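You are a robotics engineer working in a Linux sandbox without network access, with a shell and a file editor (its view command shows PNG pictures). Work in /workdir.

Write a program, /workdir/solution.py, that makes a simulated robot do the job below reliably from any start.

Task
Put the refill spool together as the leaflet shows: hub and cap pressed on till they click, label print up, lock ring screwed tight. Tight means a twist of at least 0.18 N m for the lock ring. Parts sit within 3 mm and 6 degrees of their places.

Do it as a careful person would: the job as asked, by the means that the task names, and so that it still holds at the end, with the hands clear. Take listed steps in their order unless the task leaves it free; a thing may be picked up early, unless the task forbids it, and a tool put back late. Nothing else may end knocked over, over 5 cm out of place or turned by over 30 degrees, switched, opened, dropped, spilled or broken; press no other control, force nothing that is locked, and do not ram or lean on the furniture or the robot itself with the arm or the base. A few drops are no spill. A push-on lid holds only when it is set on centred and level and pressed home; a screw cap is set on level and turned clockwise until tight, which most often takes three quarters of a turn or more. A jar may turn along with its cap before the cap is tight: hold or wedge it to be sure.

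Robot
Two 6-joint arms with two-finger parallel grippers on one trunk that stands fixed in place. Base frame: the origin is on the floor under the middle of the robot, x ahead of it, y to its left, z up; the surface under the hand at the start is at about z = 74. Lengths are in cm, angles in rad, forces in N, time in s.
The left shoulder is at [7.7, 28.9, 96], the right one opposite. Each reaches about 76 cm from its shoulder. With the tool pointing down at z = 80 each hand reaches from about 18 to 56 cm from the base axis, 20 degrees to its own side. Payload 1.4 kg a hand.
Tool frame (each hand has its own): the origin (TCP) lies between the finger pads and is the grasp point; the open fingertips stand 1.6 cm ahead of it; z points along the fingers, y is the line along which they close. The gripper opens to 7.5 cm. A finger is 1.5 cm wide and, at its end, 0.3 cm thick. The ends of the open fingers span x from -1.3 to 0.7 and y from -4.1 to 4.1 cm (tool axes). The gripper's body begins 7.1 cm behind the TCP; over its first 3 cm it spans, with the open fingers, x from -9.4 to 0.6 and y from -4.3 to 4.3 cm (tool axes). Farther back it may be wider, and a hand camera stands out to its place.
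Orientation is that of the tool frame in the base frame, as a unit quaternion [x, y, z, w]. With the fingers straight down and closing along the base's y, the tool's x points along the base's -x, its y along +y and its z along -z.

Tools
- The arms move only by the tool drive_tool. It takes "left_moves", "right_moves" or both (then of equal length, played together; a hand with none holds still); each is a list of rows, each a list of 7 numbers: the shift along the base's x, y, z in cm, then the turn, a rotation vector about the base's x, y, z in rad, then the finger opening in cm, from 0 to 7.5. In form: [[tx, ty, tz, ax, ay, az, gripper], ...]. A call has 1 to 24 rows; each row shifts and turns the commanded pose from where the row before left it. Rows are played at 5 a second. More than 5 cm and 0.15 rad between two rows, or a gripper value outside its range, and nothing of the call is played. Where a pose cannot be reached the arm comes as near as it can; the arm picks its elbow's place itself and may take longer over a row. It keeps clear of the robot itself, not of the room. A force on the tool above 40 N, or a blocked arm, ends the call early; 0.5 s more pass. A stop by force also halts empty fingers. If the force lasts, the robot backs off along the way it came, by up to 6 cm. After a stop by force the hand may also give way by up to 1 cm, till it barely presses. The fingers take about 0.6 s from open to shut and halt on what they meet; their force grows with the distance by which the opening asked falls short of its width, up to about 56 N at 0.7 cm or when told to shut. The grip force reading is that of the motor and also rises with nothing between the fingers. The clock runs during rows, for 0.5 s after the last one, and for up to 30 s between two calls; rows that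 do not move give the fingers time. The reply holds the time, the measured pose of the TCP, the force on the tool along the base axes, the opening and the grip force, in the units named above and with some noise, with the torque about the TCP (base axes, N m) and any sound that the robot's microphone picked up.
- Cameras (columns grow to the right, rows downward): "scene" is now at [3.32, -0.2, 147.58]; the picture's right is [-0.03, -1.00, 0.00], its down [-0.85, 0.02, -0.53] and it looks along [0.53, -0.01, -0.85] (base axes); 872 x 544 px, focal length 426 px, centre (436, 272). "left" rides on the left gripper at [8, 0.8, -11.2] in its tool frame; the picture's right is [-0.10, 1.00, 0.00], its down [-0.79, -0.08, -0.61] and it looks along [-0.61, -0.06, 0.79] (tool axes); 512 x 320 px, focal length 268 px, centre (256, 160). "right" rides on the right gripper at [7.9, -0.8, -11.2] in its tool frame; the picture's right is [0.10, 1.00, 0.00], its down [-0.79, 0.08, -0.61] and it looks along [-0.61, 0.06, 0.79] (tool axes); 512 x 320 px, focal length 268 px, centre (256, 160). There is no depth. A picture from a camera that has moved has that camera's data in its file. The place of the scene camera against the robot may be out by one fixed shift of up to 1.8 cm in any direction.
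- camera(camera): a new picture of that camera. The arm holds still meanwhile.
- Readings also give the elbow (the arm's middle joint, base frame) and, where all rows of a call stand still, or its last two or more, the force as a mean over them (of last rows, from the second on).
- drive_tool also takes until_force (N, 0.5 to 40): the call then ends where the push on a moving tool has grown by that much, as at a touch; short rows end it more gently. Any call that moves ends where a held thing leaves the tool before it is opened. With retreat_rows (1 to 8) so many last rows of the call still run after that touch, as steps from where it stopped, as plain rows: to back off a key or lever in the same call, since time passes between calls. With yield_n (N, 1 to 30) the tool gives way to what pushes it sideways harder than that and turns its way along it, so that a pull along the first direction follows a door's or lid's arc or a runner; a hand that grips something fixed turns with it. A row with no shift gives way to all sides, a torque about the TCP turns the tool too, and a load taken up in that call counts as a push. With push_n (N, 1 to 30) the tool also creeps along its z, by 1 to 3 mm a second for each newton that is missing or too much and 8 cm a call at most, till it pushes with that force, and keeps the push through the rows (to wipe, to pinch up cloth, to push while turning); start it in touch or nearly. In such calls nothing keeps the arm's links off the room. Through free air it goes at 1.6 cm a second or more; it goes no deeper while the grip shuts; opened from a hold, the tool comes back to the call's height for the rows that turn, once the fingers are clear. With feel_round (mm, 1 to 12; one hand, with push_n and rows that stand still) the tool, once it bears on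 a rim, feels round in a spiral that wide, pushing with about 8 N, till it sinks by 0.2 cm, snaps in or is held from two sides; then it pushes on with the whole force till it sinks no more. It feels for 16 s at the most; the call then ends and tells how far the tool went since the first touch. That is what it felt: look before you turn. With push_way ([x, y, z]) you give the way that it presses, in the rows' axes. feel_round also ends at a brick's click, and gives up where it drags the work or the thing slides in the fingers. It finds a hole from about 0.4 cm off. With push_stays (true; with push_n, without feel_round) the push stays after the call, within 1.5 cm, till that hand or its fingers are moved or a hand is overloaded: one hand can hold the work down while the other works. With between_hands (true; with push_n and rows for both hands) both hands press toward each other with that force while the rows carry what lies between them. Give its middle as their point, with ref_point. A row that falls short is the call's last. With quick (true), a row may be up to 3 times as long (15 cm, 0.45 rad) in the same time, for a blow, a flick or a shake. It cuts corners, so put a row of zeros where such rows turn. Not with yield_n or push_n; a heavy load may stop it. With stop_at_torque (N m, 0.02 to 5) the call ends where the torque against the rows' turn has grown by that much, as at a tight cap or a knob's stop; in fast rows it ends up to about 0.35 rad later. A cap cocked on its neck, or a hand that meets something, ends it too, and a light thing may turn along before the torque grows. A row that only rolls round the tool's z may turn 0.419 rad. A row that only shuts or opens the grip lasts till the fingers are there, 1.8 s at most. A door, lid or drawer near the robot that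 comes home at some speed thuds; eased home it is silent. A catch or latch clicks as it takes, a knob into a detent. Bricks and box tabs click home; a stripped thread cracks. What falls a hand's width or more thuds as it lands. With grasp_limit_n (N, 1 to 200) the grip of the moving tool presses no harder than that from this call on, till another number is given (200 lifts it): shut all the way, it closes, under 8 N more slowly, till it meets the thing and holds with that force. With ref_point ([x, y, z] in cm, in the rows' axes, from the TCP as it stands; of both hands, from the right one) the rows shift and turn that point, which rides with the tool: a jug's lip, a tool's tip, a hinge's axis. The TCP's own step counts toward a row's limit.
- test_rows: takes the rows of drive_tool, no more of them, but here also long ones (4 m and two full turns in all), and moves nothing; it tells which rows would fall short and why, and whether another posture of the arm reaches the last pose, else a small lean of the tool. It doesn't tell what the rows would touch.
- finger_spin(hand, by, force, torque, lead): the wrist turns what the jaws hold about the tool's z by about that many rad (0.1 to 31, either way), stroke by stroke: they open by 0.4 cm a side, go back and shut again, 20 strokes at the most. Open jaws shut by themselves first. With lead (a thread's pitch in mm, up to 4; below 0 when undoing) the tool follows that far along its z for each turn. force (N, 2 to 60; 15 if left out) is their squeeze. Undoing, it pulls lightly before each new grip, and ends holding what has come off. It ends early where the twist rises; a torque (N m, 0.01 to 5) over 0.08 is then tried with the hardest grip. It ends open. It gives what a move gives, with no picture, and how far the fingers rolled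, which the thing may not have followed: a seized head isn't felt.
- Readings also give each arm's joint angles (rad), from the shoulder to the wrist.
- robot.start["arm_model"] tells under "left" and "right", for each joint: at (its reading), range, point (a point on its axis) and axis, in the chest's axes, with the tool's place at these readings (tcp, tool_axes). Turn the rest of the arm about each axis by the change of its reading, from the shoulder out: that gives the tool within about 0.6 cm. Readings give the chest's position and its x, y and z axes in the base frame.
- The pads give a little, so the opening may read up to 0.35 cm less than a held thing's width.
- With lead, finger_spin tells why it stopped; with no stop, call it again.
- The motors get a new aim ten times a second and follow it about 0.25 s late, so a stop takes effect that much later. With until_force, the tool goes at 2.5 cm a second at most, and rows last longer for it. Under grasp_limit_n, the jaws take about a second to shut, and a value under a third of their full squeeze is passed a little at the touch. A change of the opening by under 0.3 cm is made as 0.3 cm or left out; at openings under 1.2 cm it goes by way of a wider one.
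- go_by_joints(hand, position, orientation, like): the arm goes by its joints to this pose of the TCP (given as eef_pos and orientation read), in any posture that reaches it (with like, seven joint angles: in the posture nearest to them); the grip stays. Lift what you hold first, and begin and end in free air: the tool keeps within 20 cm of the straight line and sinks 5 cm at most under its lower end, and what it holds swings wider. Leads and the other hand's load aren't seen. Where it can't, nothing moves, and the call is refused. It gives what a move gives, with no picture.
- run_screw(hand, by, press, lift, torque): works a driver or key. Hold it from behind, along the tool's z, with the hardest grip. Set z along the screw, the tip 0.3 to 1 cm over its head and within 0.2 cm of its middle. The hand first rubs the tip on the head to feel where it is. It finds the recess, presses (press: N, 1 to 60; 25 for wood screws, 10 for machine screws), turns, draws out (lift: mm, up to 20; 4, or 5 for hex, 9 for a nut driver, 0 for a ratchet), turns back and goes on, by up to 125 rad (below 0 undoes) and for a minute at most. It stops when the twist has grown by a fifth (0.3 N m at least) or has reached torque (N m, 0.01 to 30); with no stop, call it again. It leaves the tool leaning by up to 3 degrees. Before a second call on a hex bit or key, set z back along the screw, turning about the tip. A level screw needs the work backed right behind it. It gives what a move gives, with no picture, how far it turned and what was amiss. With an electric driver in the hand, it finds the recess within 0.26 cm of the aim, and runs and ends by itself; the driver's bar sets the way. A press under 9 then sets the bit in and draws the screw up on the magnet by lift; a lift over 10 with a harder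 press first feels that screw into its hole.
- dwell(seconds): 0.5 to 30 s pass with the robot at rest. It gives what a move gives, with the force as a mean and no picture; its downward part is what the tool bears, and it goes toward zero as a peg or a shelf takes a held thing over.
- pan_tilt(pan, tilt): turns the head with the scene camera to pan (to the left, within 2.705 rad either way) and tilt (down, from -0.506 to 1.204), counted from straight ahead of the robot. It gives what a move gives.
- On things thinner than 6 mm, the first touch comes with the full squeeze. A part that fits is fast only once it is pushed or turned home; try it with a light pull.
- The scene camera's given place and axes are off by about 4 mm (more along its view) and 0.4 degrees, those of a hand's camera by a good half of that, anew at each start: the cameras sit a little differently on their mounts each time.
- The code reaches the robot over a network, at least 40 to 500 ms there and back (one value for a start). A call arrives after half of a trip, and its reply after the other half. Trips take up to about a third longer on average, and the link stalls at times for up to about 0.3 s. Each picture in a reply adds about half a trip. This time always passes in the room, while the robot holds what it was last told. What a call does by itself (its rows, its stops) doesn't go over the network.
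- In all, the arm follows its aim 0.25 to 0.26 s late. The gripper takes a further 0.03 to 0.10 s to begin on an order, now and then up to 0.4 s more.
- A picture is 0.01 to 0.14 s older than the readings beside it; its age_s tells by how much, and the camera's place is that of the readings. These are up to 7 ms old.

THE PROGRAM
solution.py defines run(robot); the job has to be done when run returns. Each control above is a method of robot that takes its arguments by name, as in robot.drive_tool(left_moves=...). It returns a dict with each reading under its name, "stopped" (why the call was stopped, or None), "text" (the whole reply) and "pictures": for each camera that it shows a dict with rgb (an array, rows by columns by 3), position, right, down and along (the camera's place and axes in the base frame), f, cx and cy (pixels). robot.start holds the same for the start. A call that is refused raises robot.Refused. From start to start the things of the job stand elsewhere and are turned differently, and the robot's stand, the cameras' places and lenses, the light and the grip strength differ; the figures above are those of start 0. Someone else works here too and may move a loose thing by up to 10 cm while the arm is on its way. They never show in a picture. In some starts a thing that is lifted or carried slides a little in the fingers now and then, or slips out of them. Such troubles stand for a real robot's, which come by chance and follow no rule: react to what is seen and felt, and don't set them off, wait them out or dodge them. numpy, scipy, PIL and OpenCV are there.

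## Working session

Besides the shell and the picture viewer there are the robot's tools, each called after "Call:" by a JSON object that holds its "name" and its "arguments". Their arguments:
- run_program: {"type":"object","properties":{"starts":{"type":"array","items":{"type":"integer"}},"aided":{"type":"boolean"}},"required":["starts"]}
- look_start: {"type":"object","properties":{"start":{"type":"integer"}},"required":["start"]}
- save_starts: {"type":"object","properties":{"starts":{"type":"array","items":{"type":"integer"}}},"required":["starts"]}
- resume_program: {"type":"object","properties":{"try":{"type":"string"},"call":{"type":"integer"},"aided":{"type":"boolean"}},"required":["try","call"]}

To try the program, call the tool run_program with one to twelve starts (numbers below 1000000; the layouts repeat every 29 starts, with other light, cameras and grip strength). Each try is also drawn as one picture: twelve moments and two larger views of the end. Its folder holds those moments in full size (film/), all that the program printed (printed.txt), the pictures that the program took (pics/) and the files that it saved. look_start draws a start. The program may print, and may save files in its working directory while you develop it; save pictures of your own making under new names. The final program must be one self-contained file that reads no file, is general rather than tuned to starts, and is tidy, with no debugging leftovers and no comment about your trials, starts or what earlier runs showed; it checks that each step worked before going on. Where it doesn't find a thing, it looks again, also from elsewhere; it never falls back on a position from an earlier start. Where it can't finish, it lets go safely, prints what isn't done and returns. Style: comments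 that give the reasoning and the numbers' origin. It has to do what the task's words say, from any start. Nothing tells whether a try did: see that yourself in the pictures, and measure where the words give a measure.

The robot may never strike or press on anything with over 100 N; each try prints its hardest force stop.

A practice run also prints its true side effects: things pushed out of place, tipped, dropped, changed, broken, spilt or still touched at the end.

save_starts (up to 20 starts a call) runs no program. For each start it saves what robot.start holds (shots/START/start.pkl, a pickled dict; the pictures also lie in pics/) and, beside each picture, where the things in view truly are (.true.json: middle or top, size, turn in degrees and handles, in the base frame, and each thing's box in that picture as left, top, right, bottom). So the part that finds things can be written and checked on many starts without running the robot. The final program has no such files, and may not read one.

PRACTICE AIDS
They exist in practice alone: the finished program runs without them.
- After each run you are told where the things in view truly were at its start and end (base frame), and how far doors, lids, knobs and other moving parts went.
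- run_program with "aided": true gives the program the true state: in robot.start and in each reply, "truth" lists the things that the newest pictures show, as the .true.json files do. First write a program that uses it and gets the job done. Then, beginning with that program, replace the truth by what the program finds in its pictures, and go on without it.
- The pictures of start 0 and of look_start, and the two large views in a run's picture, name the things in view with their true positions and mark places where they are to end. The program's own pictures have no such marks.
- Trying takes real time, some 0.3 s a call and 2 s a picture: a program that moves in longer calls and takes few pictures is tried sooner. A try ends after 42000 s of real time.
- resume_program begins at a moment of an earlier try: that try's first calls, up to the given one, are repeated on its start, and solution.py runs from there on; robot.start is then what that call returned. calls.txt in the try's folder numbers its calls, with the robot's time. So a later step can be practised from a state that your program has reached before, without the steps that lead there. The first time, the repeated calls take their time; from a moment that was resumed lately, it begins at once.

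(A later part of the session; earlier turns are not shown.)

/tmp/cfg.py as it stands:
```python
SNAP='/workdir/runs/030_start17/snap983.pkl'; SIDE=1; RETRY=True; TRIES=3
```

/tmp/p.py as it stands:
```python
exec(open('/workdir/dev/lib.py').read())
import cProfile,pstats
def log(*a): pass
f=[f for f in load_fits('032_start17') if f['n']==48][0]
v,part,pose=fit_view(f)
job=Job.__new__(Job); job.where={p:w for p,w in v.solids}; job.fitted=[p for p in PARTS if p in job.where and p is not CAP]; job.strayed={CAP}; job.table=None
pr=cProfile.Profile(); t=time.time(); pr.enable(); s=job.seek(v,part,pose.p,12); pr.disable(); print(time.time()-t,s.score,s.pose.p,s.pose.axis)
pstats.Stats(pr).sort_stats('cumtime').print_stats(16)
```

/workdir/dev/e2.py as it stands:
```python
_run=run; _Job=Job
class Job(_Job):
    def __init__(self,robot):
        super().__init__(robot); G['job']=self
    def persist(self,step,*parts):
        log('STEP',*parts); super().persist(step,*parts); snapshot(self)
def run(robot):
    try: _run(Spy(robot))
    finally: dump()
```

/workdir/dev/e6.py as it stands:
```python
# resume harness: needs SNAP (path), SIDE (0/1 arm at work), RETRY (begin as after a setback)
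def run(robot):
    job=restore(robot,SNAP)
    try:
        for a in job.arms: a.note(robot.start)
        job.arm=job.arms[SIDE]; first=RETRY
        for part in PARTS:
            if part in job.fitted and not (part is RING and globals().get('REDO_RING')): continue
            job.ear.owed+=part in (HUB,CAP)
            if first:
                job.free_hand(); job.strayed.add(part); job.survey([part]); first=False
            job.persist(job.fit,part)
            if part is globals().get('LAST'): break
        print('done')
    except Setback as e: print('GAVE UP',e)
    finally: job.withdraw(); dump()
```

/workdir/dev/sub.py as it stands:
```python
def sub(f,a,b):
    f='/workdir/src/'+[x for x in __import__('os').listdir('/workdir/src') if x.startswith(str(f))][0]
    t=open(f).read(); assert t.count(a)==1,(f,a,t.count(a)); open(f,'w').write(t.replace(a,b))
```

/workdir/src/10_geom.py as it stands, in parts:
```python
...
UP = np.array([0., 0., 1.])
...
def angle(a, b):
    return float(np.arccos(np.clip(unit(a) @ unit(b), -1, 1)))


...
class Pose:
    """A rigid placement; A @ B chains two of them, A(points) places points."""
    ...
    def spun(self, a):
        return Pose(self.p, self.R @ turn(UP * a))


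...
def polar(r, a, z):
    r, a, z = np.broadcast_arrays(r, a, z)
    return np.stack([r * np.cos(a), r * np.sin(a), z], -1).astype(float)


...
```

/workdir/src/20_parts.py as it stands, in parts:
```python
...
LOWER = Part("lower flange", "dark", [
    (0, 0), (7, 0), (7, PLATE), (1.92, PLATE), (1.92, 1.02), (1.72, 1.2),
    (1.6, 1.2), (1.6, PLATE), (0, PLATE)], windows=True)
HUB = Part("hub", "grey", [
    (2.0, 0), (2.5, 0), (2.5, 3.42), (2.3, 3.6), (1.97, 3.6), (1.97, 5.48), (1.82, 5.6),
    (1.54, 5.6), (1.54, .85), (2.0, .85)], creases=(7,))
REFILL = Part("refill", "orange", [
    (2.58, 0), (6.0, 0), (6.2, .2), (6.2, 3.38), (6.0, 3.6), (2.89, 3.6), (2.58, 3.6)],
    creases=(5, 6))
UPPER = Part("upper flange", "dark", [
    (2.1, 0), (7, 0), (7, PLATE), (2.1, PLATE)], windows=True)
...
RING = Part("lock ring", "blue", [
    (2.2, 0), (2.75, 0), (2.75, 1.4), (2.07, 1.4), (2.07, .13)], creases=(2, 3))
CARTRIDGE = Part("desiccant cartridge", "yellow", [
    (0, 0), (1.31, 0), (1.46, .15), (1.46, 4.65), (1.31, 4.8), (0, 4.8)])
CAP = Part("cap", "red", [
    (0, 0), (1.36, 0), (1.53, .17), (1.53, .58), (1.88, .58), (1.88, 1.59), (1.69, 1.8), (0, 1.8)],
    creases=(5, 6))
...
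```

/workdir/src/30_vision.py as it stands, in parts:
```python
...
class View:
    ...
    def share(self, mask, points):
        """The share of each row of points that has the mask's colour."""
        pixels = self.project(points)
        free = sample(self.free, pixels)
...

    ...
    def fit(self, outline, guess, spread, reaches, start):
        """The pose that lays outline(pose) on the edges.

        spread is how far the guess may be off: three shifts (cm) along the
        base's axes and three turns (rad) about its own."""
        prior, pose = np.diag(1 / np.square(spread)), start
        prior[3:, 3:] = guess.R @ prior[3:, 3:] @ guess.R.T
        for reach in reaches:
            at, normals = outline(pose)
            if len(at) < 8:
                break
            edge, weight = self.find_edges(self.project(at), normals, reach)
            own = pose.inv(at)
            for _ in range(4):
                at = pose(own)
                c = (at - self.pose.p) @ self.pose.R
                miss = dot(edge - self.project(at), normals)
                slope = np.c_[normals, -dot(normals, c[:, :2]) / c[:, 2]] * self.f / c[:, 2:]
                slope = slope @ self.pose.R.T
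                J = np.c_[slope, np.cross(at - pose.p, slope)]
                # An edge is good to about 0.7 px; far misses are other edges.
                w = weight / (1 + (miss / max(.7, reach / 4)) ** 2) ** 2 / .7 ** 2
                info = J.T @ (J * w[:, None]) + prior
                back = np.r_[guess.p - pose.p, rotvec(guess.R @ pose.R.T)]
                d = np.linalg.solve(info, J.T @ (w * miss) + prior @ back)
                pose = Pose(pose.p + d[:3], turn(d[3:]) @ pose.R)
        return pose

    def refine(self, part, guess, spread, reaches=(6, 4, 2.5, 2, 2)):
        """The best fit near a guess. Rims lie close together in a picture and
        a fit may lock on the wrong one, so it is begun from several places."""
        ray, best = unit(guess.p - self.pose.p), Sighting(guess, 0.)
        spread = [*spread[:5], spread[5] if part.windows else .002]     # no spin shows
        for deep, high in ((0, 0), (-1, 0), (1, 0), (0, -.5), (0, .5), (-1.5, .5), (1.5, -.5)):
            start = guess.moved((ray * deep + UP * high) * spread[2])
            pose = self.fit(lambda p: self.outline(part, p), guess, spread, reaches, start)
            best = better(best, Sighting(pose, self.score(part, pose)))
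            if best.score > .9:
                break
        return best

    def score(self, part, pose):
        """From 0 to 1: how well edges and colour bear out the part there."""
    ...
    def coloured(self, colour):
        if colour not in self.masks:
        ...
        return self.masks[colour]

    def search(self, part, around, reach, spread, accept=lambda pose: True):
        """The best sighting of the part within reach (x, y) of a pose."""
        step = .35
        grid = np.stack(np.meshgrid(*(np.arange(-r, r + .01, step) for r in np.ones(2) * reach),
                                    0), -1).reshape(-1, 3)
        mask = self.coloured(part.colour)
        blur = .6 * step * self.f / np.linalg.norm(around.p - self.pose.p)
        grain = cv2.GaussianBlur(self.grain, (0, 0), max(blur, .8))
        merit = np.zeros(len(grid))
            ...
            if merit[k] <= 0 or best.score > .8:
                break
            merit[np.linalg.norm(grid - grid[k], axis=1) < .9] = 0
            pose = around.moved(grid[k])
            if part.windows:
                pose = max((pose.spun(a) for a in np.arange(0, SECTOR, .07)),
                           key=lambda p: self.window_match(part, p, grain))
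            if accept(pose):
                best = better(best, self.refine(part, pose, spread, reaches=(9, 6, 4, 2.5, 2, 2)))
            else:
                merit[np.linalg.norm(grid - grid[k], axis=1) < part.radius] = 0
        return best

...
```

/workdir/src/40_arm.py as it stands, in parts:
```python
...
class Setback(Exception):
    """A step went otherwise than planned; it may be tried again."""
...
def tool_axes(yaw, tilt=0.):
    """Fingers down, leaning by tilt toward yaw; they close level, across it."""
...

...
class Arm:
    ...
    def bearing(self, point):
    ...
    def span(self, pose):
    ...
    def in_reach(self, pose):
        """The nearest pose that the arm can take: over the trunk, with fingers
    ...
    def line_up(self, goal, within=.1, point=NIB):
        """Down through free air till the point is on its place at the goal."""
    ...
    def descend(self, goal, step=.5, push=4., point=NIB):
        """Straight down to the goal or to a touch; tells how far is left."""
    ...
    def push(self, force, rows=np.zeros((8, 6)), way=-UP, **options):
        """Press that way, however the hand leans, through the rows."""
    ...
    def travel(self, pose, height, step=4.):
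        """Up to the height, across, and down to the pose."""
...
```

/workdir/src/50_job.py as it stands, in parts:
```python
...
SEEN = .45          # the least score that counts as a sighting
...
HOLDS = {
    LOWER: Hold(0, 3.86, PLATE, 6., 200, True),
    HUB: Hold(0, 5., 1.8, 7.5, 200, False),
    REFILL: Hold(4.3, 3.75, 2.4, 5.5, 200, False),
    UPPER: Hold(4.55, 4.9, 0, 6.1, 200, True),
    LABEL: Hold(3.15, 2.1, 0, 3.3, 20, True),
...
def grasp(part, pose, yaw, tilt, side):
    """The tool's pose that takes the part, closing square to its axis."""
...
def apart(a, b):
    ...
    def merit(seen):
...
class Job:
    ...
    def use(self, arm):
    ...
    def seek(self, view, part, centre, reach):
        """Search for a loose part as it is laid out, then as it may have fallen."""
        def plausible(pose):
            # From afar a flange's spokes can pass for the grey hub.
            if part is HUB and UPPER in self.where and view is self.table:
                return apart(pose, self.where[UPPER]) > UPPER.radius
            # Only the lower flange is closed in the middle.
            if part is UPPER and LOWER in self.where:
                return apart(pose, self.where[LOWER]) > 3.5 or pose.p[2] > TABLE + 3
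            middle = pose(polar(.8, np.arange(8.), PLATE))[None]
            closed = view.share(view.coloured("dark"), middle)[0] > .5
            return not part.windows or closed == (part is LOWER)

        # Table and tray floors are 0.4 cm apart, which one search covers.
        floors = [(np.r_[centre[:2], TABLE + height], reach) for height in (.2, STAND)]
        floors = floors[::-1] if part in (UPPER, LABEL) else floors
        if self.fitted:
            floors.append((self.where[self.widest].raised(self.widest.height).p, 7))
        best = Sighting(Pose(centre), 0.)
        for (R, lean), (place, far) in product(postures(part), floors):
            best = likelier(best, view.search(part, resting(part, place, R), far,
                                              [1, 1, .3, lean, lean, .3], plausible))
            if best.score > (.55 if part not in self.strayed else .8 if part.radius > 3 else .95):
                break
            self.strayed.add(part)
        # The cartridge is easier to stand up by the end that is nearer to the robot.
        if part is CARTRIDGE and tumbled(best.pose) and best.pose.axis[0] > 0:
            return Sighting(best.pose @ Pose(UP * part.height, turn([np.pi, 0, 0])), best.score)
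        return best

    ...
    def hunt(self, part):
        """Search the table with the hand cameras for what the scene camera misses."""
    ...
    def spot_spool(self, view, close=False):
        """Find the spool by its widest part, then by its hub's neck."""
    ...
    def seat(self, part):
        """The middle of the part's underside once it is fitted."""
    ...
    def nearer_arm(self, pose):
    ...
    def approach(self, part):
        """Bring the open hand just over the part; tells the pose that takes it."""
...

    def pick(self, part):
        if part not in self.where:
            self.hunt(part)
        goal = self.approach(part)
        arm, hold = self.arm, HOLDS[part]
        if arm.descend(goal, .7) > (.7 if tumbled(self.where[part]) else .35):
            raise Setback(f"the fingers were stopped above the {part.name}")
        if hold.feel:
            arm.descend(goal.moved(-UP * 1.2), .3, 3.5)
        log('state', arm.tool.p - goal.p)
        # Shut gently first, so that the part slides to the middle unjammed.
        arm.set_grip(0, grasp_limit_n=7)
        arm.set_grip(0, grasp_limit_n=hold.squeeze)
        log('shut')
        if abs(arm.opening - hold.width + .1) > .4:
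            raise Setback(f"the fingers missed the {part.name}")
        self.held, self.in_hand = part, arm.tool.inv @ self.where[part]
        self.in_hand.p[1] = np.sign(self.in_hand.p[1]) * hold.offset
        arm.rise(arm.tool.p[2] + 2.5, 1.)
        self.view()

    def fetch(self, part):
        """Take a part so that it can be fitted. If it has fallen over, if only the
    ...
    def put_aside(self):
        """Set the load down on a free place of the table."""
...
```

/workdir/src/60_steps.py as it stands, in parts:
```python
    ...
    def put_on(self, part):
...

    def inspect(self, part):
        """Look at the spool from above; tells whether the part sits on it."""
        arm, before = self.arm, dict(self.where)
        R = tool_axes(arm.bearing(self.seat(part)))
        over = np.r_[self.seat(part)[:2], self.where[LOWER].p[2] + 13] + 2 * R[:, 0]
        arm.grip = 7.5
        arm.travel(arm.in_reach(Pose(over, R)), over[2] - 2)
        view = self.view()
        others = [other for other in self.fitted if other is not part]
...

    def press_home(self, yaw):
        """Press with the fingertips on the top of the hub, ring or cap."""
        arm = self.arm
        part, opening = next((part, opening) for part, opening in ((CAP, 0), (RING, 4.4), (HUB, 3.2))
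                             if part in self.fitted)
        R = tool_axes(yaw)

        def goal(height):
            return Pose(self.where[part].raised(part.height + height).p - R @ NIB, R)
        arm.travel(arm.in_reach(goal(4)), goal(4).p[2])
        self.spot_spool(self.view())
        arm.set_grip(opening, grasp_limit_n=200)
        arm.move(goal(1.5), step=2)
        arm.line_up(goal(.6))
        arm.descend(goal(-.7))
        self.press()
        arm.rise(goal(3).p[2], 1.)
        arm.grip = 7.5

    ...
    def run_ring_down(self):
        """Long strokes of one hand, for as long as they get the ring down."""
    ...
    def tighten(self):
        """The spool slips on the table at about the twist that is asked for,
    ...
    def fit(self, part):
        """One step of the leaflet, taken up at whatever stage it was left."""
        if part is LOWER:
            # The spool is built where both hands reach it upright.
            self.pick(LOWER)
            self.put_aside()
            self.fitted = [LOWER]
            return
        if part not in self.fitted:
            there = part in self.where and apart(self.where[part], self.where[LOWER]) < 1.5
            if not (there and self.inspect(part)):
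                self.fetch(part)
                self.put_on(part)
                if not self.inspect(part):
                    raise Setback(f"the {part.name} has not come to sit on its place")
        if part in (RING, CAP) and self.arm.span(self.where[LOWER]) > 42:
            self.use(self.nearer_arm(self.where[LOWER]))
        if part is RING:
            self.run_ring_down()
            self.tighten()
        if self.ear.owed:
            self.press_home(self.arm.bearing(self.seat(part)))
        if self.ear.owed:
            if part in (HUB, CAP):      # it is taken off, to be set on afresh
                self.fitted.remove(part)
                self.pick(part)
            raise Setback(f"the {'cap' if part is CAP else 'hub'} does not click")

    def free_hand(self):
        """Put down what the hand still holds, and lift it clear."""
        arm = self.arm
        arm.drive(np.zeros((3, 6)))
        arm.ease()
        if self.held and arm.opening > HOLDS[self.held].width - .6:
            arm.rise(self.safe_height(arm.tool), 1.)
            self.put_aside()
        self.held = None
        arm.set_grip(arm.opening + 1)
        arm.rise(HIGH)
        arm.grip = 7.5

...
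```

```bash
cd /workdir
cat > /tmp/ed.py <<'EOF'
exec(open('dev/sub.py').read())
import re
def cut(f,a,b,new):
    f='/workdir/src/'+[x for x in __import__('os').listdir('/workdir/src') if x.startswith(str(f))][0]
    t=open(f).read(); i=t.index(a); j=t.index(b,i); open(f,'w').write(t[:i]+new+t[j:])
sub(30,'''    def refine(self, part, guess, spread, reaches=(6, 4, 2.5, 2, 2)):''','''    def refine(self, part, guess, spread, reaches=(6, 4, 2.5, 2, 2), quick=False):''')
sub(30,'''            if best.score > .9:
                break
        return best

    def score''','''            if quick or best.score > .9:
                break
        return best

    def score''')
sub(30,'''accept=lambda pose: True):''','''accept=lambda pose: True, quick=False):''')
sub(30,'''        for _ in range(4):
            k = merit.argmax()''','''        for _ in range(2 if quick else 4):
            k = merit.argmax()''')
sub(30,'''self.refine(part, pose, spread, reaches=(9, 6, 4, 2.5, 2, 2)))''','''self.refine(part, pose, spread, (9, 6, 4, 2.5, 2, 2), quick))''')
sub(50,'''[1, 1, .3, lean, lean, .3], plausible))''','''[1, 1, .3, lean, lean, .3], plausible, lean > .1))''')
cut(50,'    def pick(self, part):','        if arm.descend(goal, .7)','''    def pick(self, part):
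        if part not in self.where:
            self.hunt(part)
        self.take(part, self.approach(part))

    def take(self, part, goal):
        """Come down to the goal, shut on the part and lift it."""
        arm, hold = self.arm, HOLDS[part]
''')
cut(60,'    def inspect(self, part):','    def press_home','''    def sits(self, view, part, place):
        """Whether the picture shows the part at that place on the spool."""
        if part is CAP:
            # Its edges are not told from the ring's around it. It only has to
            # cover the hub's mouth, as its click has the last word.
            top = place(polar(.9, np.arange(12) * np.pi / 6, CAP.height))
            log('cover', view.share(view.coloured(CAP.colour), top[None])[0])
            return view.share(view.coloured(CAP.colour), top[None])[0] > .8
        # In its bore the cartridge can only be off in height.
        side, lean = (.01, .002) if part is CARTRIDGE else (.4, .08)
        seen = view.refine(part, place, [side, side, .4, lean, lean, .1])
        log('inspect', part, seen, seen.pose.p - place.p)
        # The task's 3 mm and 6 degrees; one camera tells a height less well.
        return (seen.score > .6 and apart(seen.pose, place) < .3
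                and abs(seen.pose.p[2] - place.p[2]) < .4 and angle(seen.pose.axis, UP) < .1
                and (part not in (REFILL, UPPER) or view.score(HUB, self.where[HUB]) > SEEN))

    def inspect(self, part):
        """Look at the spool from above. If the part sits on it, it counts as fitted."""
        arm, before = self.arm, (list(self.fitted), dict(self.where))
        R = tool_axes(arm.bearing(self.seat(part)))
        over = np.r_[self.seat(part)[:2], self.where[LOWER].p[2] + 13] + 2 * R[:, 0]
        arm.grip = 7.5
        arm.travel(arm.in_reach(Pose(over, R)), over[2] - 2)
        view = self.view()
        high = UP * .9 * (part is RING)         # it is not screwed down yet
        self.where[part] = Pose(self.seat(part) + high).spun(self.where[part].spin)
        self.fitted.append(part)
        try:
            self.spot_spool(view)
            seated = self.sits(view, part, Pose(self.seat(part) + high, self.where[part].R))
        except Setback:
            seated = False
        if not seated:
            self.fitted, self.where = before
        return seated

    def take_off(self, part):
        """A hub or cap that sits cocked would jam under a push. It is taken by
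        its place in the spool and set down on the table, where it rights itself."""
        arm = self.arm

        def goal(height):
            return grasp(part, Pose(self.seat(part) + UP * height), arm.bearing(self.seat(part)), 0, 0)
        arm.travel(arm.in_reach(goal(part.height + 2)), goal(part.height + 2).p[2])
        self.spot_spool(self.view())
        arm.line_up(goal(part.height), .15)
        self.where[part] = Pose(self.seat(part))
        self.fitted.remove(part)
        self.take(part, goal(0))
        self.put_aside()

''')
cut(60,'        if part not in self.fitted:\n            there','    def free_hand','''        # After a mishap the part may have fallen into its place.
        if (part not in self.fitted and part in self.where
                and apart(self.where[part], self.where[LOWER]) < 3):
            self.take_up_spool()
            if self.inspect(part) and part is CAP:
                self.take_off(part)
        if part not in self.fitted:
            self.fetch(part)
            self.put_on(part)
            if not self.inspect(part):
                raise Setback(f"the {part.name} has not come to sit on its place")
        if part is RING:
            self.take_up_spool()
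            self.run_ring_down()
            self.tighten()
        if self.ear.owed:
            self.take_up_spool()
            self.press_home(self.arm.bearing(self.seat(part)))
        if self.ear.owed:
            if part in (HUB, CAP):
                self.take_off(part)
            raise Setback(f"the {'cap' if part is CAP else 'hub'} does not click")

    def take_up_spool(self):
        """Work on the spool needs an upright hand, and room to turn it."""
        if self.arm.span(self.where[LOWER]) > 42:
            self.use(self.nearer_arm(self.where[LOWER]))

''')
EOF
python3 /tmp/ed.py; python3 /tmp/p.py | head -1
python3 dev/build.py dev/dbg.py dev/e2.py /tmp/cfg.py dev/e6.py
```

```text
8.623761653900146 0.9032035778949007 [32.46433526  1.86572071 79.81533246] [-0.22864213  0.13123088  0.96462492]
```

Call:
{"name": "resume_program", "arguments": {"try": "030_start17", "call": 1010, "aided": true}}

```text
start 17: the program ran to its end; ended at 2396 s after 180 calls; force stops 0; side effects: none; picture: runs/033_start17/film.png
truly, at the start (base frame, cm): lower flange middle [51.5, 8.0, 74.6], turned 8.0 degrees; filament refill middle [59.9, 40.6, 76.2], turned 31.0 degrees; upper flange middle [59.3, -21.9, 76.4], turned -91.0 degrees; label ring middle [48.9, -33.7, 76.3], turned -91.0 degrees; desiccant cartridge middle [56.9, 26.5, 76.8], turned -19.0 degrees; refill hub middle [46.3, 30.1, 77.2], turned 126.0 degrees; lock ring middle [38.0, -7.8, 74.7], turned -64.0 degrees; hub cap middle [64.2, -38.1, 75.3], turned -179.0 degrees; refill tray middle [55.3, 34.1, 74.6], turned -89.0 degrees; flange tray middle [55.2, -26.6, 75.1], turned -91.0 degrees
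truly, at the end (base frame, cm): lower flange middle [32.1, 2.3, 74.6], turned 42.0 degrees; filament refill middle [32.1, 2.2, 76.2], turned -146.0 degrees; upper flange middle [32.0, 2.3, 78.4], turned -147.0 degrees; label ring middle [32.2, 2.4, 78.7], turned -79.0 degrees; desiccant cartridge middle [32.1, 2.3, 76.8], turned 118.0 degrees; refill hub middle [32.1, 2.3, 77.2], turned 48.0 degrees; lock ring middle [32.1, 2.3, 79.5], turned -87.0 degrees; hub cap middle [32.2, 52.4, 75.9], turned 74.0 degrees; near end flap middle [45.0, 78.5, 74.1], turned to 150.0 degrees (shut 0.0, open 170.0); refill tray middle [55.3, 34.1, 74.6], turned -89.0 degrees; flange tray middle [55.2, -26.6, 75.1], turned -91.0 degrees
truly, parts that move: near end flap turns from 0 (shut) to 170 (open) degrees: 150 at the start, 150 to 150 on the way, 150 at the end
Trying again: the fingers missed the cap.
Trying again: the cap cannot be taken where it lies.
GAVE UP the cap cannot be taken where it lies
```

```bash
cd /workdir; cat runs/033_start17/debug.txt | grep -v -E "upper|neck"| cut -c1-170
```

```text
  8 r survey cap true [31.9  2.6 78.7] t30 s0.87 [33.31  1.49 78.75] lean[-0.22 -0.09]
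  8 r STEP cap true [31.9  2.6 78.7] t30
 11 r cover 1.0
 23 r state [-0.07  0.06  0.04] p[32.62  1.7  81.92] F[ 0.1 -1.2  0.5] Tz 0.01 op 7.5 gf 0.0 
 25 r shut p[32.84  1.74 82.23] F[1.7 3.2 3.5] Tz -0.03 op 1.71 gf 58.2 
 25 r SETBACK the fingers missed the cap
 34 r survey cap true [32.   2.5 78.8] t90 s0.76 [33.58  1.41 78.44] lean[-0.01 -0.02]
 37 l hunt cap true [32.   2.5 78.8] t90 s0.78 [34.54  0.81 80.13] lean[-24.79  26.87]
 40 l spot cap true [32.   2.5 78.8] t90 s0.82 [33.37  1.67 80.98] lean[-15.38  28.  ]
 43 l spot cap true [32.   2.5 78.8] t90 s0.78 [33.22  2.35 80.92] lean[ 22.91 -52.49]
 49 r spot cap true [32.   2.5 78.8] t90 s0.75 [32.98  2.34 80.08] lean[ 20.45 -27.38]
 52 r spot cap true [32.   2.5 78.8] t90 s0.81 [33.86  1.26 81.24] lean[ 14.53 -22.45]
 55 r spot cap true [32.   2.5 78.8] t90 s0.77 [34.37  0.6  81.15] lean[-34.83  45.36]
 63 l spot cap true [32.   2.5 78.8] t90 s0.72 [33.79  0.63 80.17] lean[-14.5   32.36]
 66 l spot cap true [32.   2.5 78.8] t90 s0.81 [33.43  1.65 80.96] lean[-8.41 30.25]
 69 l spot cap true [32.   2.5 78.8] t90 s0.85 [32.53  1.98 80.97] lean[ 44.15 -36.52]
 69 l SETBACK the cap cannot be taken where it lies
 76 l survey cap true [32.   2.5 78.8] t90 s0.75 [33.55  1.43 78.48] lean[ 0.01 -0.05]
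 79 l cover 1.0
 91 l state [-0.01 -0.01  0.03] p[33.38  1.38 82.6 ] F[-0.8  0.7  0.1] Tz -0.04 op 7.5 gf 0.1 
 93 l shut p[33.37  1.45 82.32] F[0.  0.2 1.2] Tz 0.0 op 3.72 gf 58.3 
 95 l load cap true [31.9  2.5 81.1] t91 s0.39 [33.28  1.49 82.45] lean[2.58 1.89] [ 0.1  -0.06 -0.25]
 99 l load cap true [31.9 51.5 74.6] t92 s0.65 [32.29 49.72 76.58] lean[2.09 3.31] [ 0.64 -0.19 -0.88]
109 l spot cap true [32.3 51.7 73.6] t90 s0.91 [32.28 49.59 76.41] lean[38.93 41.99]
113 l spot cap true [32.3 51.7 73.6] t90 s0.85 [32.31 49.67 76.18] lean[38.83 42.11]
116 l spot cap true [32.3 51.7 73.6] t90 s0.87 [32.28 49.62 76.63] lean[39.3  41.51]
118 l grasp [ 0.93 -0.42 -1.  ]
123 l state [-0.01 -0.09 -0.26] p[33.27 50.6  77.12] F[-1.5 -0.4  1. ] Tz 0.03 op 6.01 gf 0.2 
125 l shut p[33.3  50.71 77.04] F[ 0.2 -1.1  1.6] Tz -0.03 op 3.63 gf 55.2 
127 l load cap true [32.1 51.7 75.9] t91 s0.93 [32.23 49.43 78.72] lean[38.8  42.08] [-0.16 -0.03  0.11]
127 l aside 1.17 False
131 l load cap true [32.3 52.4 76.5] t89 s0.89 [33.89 50.08 78.19] lean[-55.3   14.96] [-0.1  -0.05  0.08]
143 l spot cap true [32.2 52.4 73.6] t90 s0.81 [33.82 50.09 75.61] lean[-55.24  15.15]
148 l spot cap true [32.2 52.4 73.6] t90 s0.90 [31.98 51.3  76.09] lean[ 52.99 -21.76]
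152 l spot cap true [32.2 52.4 73.6] t90 s0.82 [32.04 51.32 76.28] lean[ 54.76 -16.79]
155 l spot cap true [32.2 52.4 73.6] t90 s0.84 [34.17 50.88 77.27] lean[-54.73  16.47]
159 l spot cap true [32.2 52.4 73.6] t90 s0.89 [31.93 51.41 76.11] lean[ 53.01 -21.73]
163 l spot cap true [32.2 52.4 73.6] t90 s0.83 [32.02 51.28 76.29] lean[ 55.12 -15.61]
168 l spot cap true [32.2 52.4 73.6] t90 s0.72 [34.05 51.06 77.1 ] lean[-54.99  15.97]
173 l spot cap true [32.2 52.4 73.6] t90 s0.89 [31.98 51.38 76.02] lean[ 53.08 -21.57]
173 l SETBACK the cap cannot be taken where it lies
```

```bash
cd /workdir && wc -l src/* && cat src/00* src/10_geom.py src/20_parts.py 2>/dev/null
```

```text
   90 src/10_geom.py
  139 src/20_parts.py
  295 src/30_vision.py
  310 src/40_arm.py
  528 src/50_job.py
  417 src/60_steps.py
 1779 total
import re
from collections import namedtuple
from functools import partial
from itertools import product

import cv2
import numpy as np
from scipy.spatial.transform import Rotation

UP = np.array([0., 0., 1.])


def unit(v):
    v = np.asarray(v, float)
    return v / np.maximum(np.linalg.norm(v, axis=-1, keepdims=True), 1e-9)


def turn(rotvec):
    return Rotation.from_rotvec(np.array(rotvec, float)).as_matrix()


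def rotvec(R):
    return Rotation.from_matrix(R).as_rotvec()


def swing(a, b):
    """The smallest rotation that takes direction a to direction b."""
    a, b = unit(a), unit(b)
    axis = np.cross(a, b)
    return turn(unit(axis) * np.arctan2(np.linalg.norm(axis), a @ b))


def angle(a, b):
    return float(np.arccos(np.clip(unit(a) @ unit(b), -1, 1)))


def wrap(a, period=2 * np.pi):
    return (a + period / 2) % period - period / 2


def heading(a):
    return np.array([np.cos(a), np.sin(a), 0.])


class Pose:
    """A rigid placement; A @ B chains two of them, A(points) places points."""

    def __init__(self, p=(0, 0, 0), R=None):
        self.p = np.array(p, float)
        self.R = np.eye(3) if R is None else np.array(R, float)

    def __matmul__(self, other):
        return Pose(self(other.p), self.R @ other.R)

    def __call__(self, points):
        return np.asarray(points, float) @ self.R.T + self.p

    @property
    def inv(self):
        return Pose(-self.p @ self.R, self.R.T)

    @property
    def axis(self):
        return self.R[:, 2]

    @property
    def spin(self):
        return float(np.arctan2(self.R[1, 0], self.R[0, 0]))

    def moved(self, shift):
        return Pose(self.p + shift, self.R)

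    def raised(self, height):
        return self.moved(self.axis * height)

    def spun(self, a):
        return Pose(self.p, self.R @ turn(UP * a))


def between(a, b, share):
    return Pose(a.p + share * (b.p - a.p), turn(share * rotvec(b.R @ a.R.T)) @ a.R)


def polar(r, a, z):
    r, a, z = np.broadcast_arrays(r, a, z)
    return np.stack([r * np.cos(a), r * np.sin(a), z], -1).astype(float)


def dot(a, b):
    return (a * b).sum(-1)


# ---------------------------------------------------------------------------
# The parts. All are round: each is its half section, (radius, height) in cm,
# measured from close pictures of the hand cameras.
# ---------------------------------------------------------------------------

# A flange has six windows, one every 60 degrees: radius, half angle (rad).
WINDOW = np.array([(4.0, .27), (4.35, .384), (5.4, .384), (5.8, .302)])
SECTOR = np.pi / 3


def in_window(points):
    r = np.hypot(points[..., 0], points[..., 1])
    a = abs(wrap(np.arctan2(points[..., 1], points[..., 0]), SECTOR))
    return a < np.interp(r, *WINDOW.T, left=-1, right=-1)


class Part:
    """A solid of revolution; its frame is at the middle of its underside."""

    def __init__(self, name, colour, section, creases=(), windows=False):
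        self.name, self.colour = name, colour
        self.section = np.array(section, float)     # counter-clockwise
        self.creases = creases    # corners that also show by their shading
        self.windows = windows
        self.radius, self.height = self.section.max(0)
        self.faces = list(zip(self.section, np.roll(self.section, -1, 0)))
        self.normals = np.array([unit([b[1] - a[1], a[0] - b[0]])
                                 for a, b in self.faces])

    def extent(self, pose):
        """The heights of its lowest and its highest point."""
        sin, cos = np.hypot(*pose.axis[:2]), pose.axis[2]
        z = pose.p[2] + self.section @ [[-sin, sin], [cos, cos]]
        return z.min(), z.max()

    def hides(self, points, eye):
        """Which points have this solid between them and the eye."""
        d = eye - points
        first = .06 / np.linalg.norm(d, axis=1)
        hit = np.zeros(len(points), bool)
        for (r0, z0), (r1, z1) in self.faces:
            if z0 == z1:
                t = (z0 - points[:, 2]) / np.where(d[:, 2] == 0, 1e-9, d[:, 2])
                q = points + t[:, None] * d
                r = np.hypot(q[:, 0], q[:, 1])
                on = (t > first) & (t < 1) & ((r - r0) * (r - r1) <= 0)
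                hit |= on & ~in_window(q) if self.windows else on
            elif r0 or r1:
                slope = (r1 - r0) / (z1 - z0)
                r, dr = r0 + slope * (points[:, 2] - z0), slope * d[:, 2]
                a = dot(d[:, :2], d[:, :2]) - dr ** 2 + 1e-9
                b = dot(points[:, :2], d[:, :2]) - r * dr
                disc = b ** 2 - a * (dot(points[:, :2], points[:, :2]) - r ** 2)
                for sign in (-1, 1):
                    t = (sign * np.sqrt(abs(disc)) - b) / a
                    z = points[:, 2] + t * d[:, 2]
                    hit |= ((disc > 0) & (t > first) & (t < 1)
                            & ((z - z0) * (z - z1) <= 0))
        return hit

    def edges(self, eye, windows=True):
        """Points of the edges seen from the eye: place, tangent, outward."""
        found = []
        for k, (r, z) in enumerate(self.section):
            n0, n1 = self.normals[k - 1], self.normals[k]
            if r == 0 or n0[0] * n1[1] - n0[1] * n1[0] < -.01:
                continue
            a = np.linspace(0, 2 * np.pi, int(np.clip(20 * r, 56, 120)), endpoint=False)
            at, n0, n1 = polar(r, a, z), polar(n0[0], a, n0[1]), polar(n1[0], a, n1[1])
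            front0, front1 = dot(eye - at, n0) > 0, dot(eye - at, n1) > 0
            keep = (front0 != front1) | (front0 & (k in self.creases))
            found.append((at[keep], polar(1, a + np.pi / 2, 0)[keep], unit(n0 + n1)[keep]))
        far, bearing = np.hypot(eye[0], eye[1]), np.arctan2(eye[1], eye[0])
        for (r0, z0), (r1, z1) in self.faces:
            if r0 == r1 and z1 - z0 > .5 and far > 1.05 * r0:
                z = np.arange(z0 + .1, z1 - .05, .2)
                for a in bearing + np.array([-1, 1]) * np.arccos(r0 / far):
                    found.append((polar(r0, a, z), np.tile(UP, (len(z), 1)), polar(1, a, 0 * z)))
        if self.windows and windows:
            found += self.window_edges(eye)
        at, along, out = (np.concatenate(x) for x in zip(*found))
        seen = ~self.hides(at + .03 * out, eye)
        return at[seen], along[seen], out[seen]

    @staticmethod
    def window_edges(eye):
        """A wall that faces the eye ends at the plate's underside."""
        corners = np.r_[WINDOW * [1, -1], WINDOW[::-1]]
        found = []
        for a, b in zip(corners, np.roll(corners, -1, 0)):
            n = int(np.linalg.norm(polar(*a, 0) - polar(*b, 0)) / .35)
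            q = a + (np.arange(n)[:, None] + .5) / n * (b - a)
            q = np.concatenate([q + [0, k * SECTOR] for k in range(6)])
            at = polar(*q.T, 0)
            along = unit(polar(*(q + .01 * (b - a)).T, 0) - at)
            out = np.cross(UP, along)
            front = dot(eye - at, out) > 0
            at[:, 2] = np.where(front, 0, PLATE)
            found.append((at, along, unit(out + np.where(front, -1, 1)[:, None] * UP)))
        return found

    def surface(self, eye):
        """Points spread over the faces seen from the eye."""
        a = np.arange(10) * np.pi / 5
        found = []
        for (p0, p1), n in zip(self.faces, self.normals):
            count = int(np.ceil(np.linalg.norm(p1 - p0) / 1.5 - .17))
            for k in range(count):
                r, z = p0 + (p1 - p0) * (k + .5) / count
                if not (self.windows and WINDOW[0, 0] - .3 < r < WINDOW[-1, 0] + .3):
                    at, out = polar(r, a + k, z), polar(n[0], a + k, n[1])
                    found.append((at + .02 * out)[dot(unit(eye - at), out) > .15])
        at = np.concatenate(found)
        return at[~self.hides(at, eye)]


PLATE = .4                  # thickness of a flange
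LOWER = Part("lower flange", "dark", [
    (0, 0), (7, 0), (7, PLATE), (1.92, PLATE), (1.92, 1.02), (1.72, 1.2),
    (1.6, 1.2), (1.6, PLATE), (0, PLATE)], windows=True)
HUB = Part("hub", "grey", [
    (2.0, 0), (2.5, 0), (2.5, 3.42), (2.3, 3.6), (1.97, 3.6), (1.97, 5.48), (1.82, 5.6),
    (1.54, 5.6), (1.54, .85), (2.0, .85)], creases=(7,))
REFILL = Part("refill", "orange", [
    (2.58, 0), (6.0, 0), (6.2, .2), (6.2, 3.38), (6.0, 3.6), (2.89, 3.6), (2.58, 3.6)],
    creases=(5, 6))
UPPER = Part("upper flange", "dark", [
    (2.1, 0), (7, 0), (7, PLATE), (2.1, PLATE)], windows=True)
LABEL = Part("label ring", "white", [(2.09, 0), (4.2, 0), (4.2, .2), (2.09, .2)])
RING = Part("lock ring", "blue", [
    (2.2, 0), (2.75, 0), (2.75, 1.4), (2.07, 1.4), (2.07, .13)], creases=(2, 3))
CARTRIDGE = Part("desiccant cartridge", "yellow", [
    (0, 0), (1.31, 0), (1.46, .15), (1.46, 4.65), (1.31, 4.8), (0, 4.8)])
CAP = Part("cap", "red", [
    (0, 0), (1.36, 0), (1.53, .17), (1.53, .58), (1.88, .58), (1.88, 1.59), (1.69, 1.8), (0, 1.8)],
    creases=(5, 6))
PARTS = (LOWER, HUB, REFILL, UPPER, LABEL, RING, CARTRIDGE, CAP)   # the leaflet's order
```

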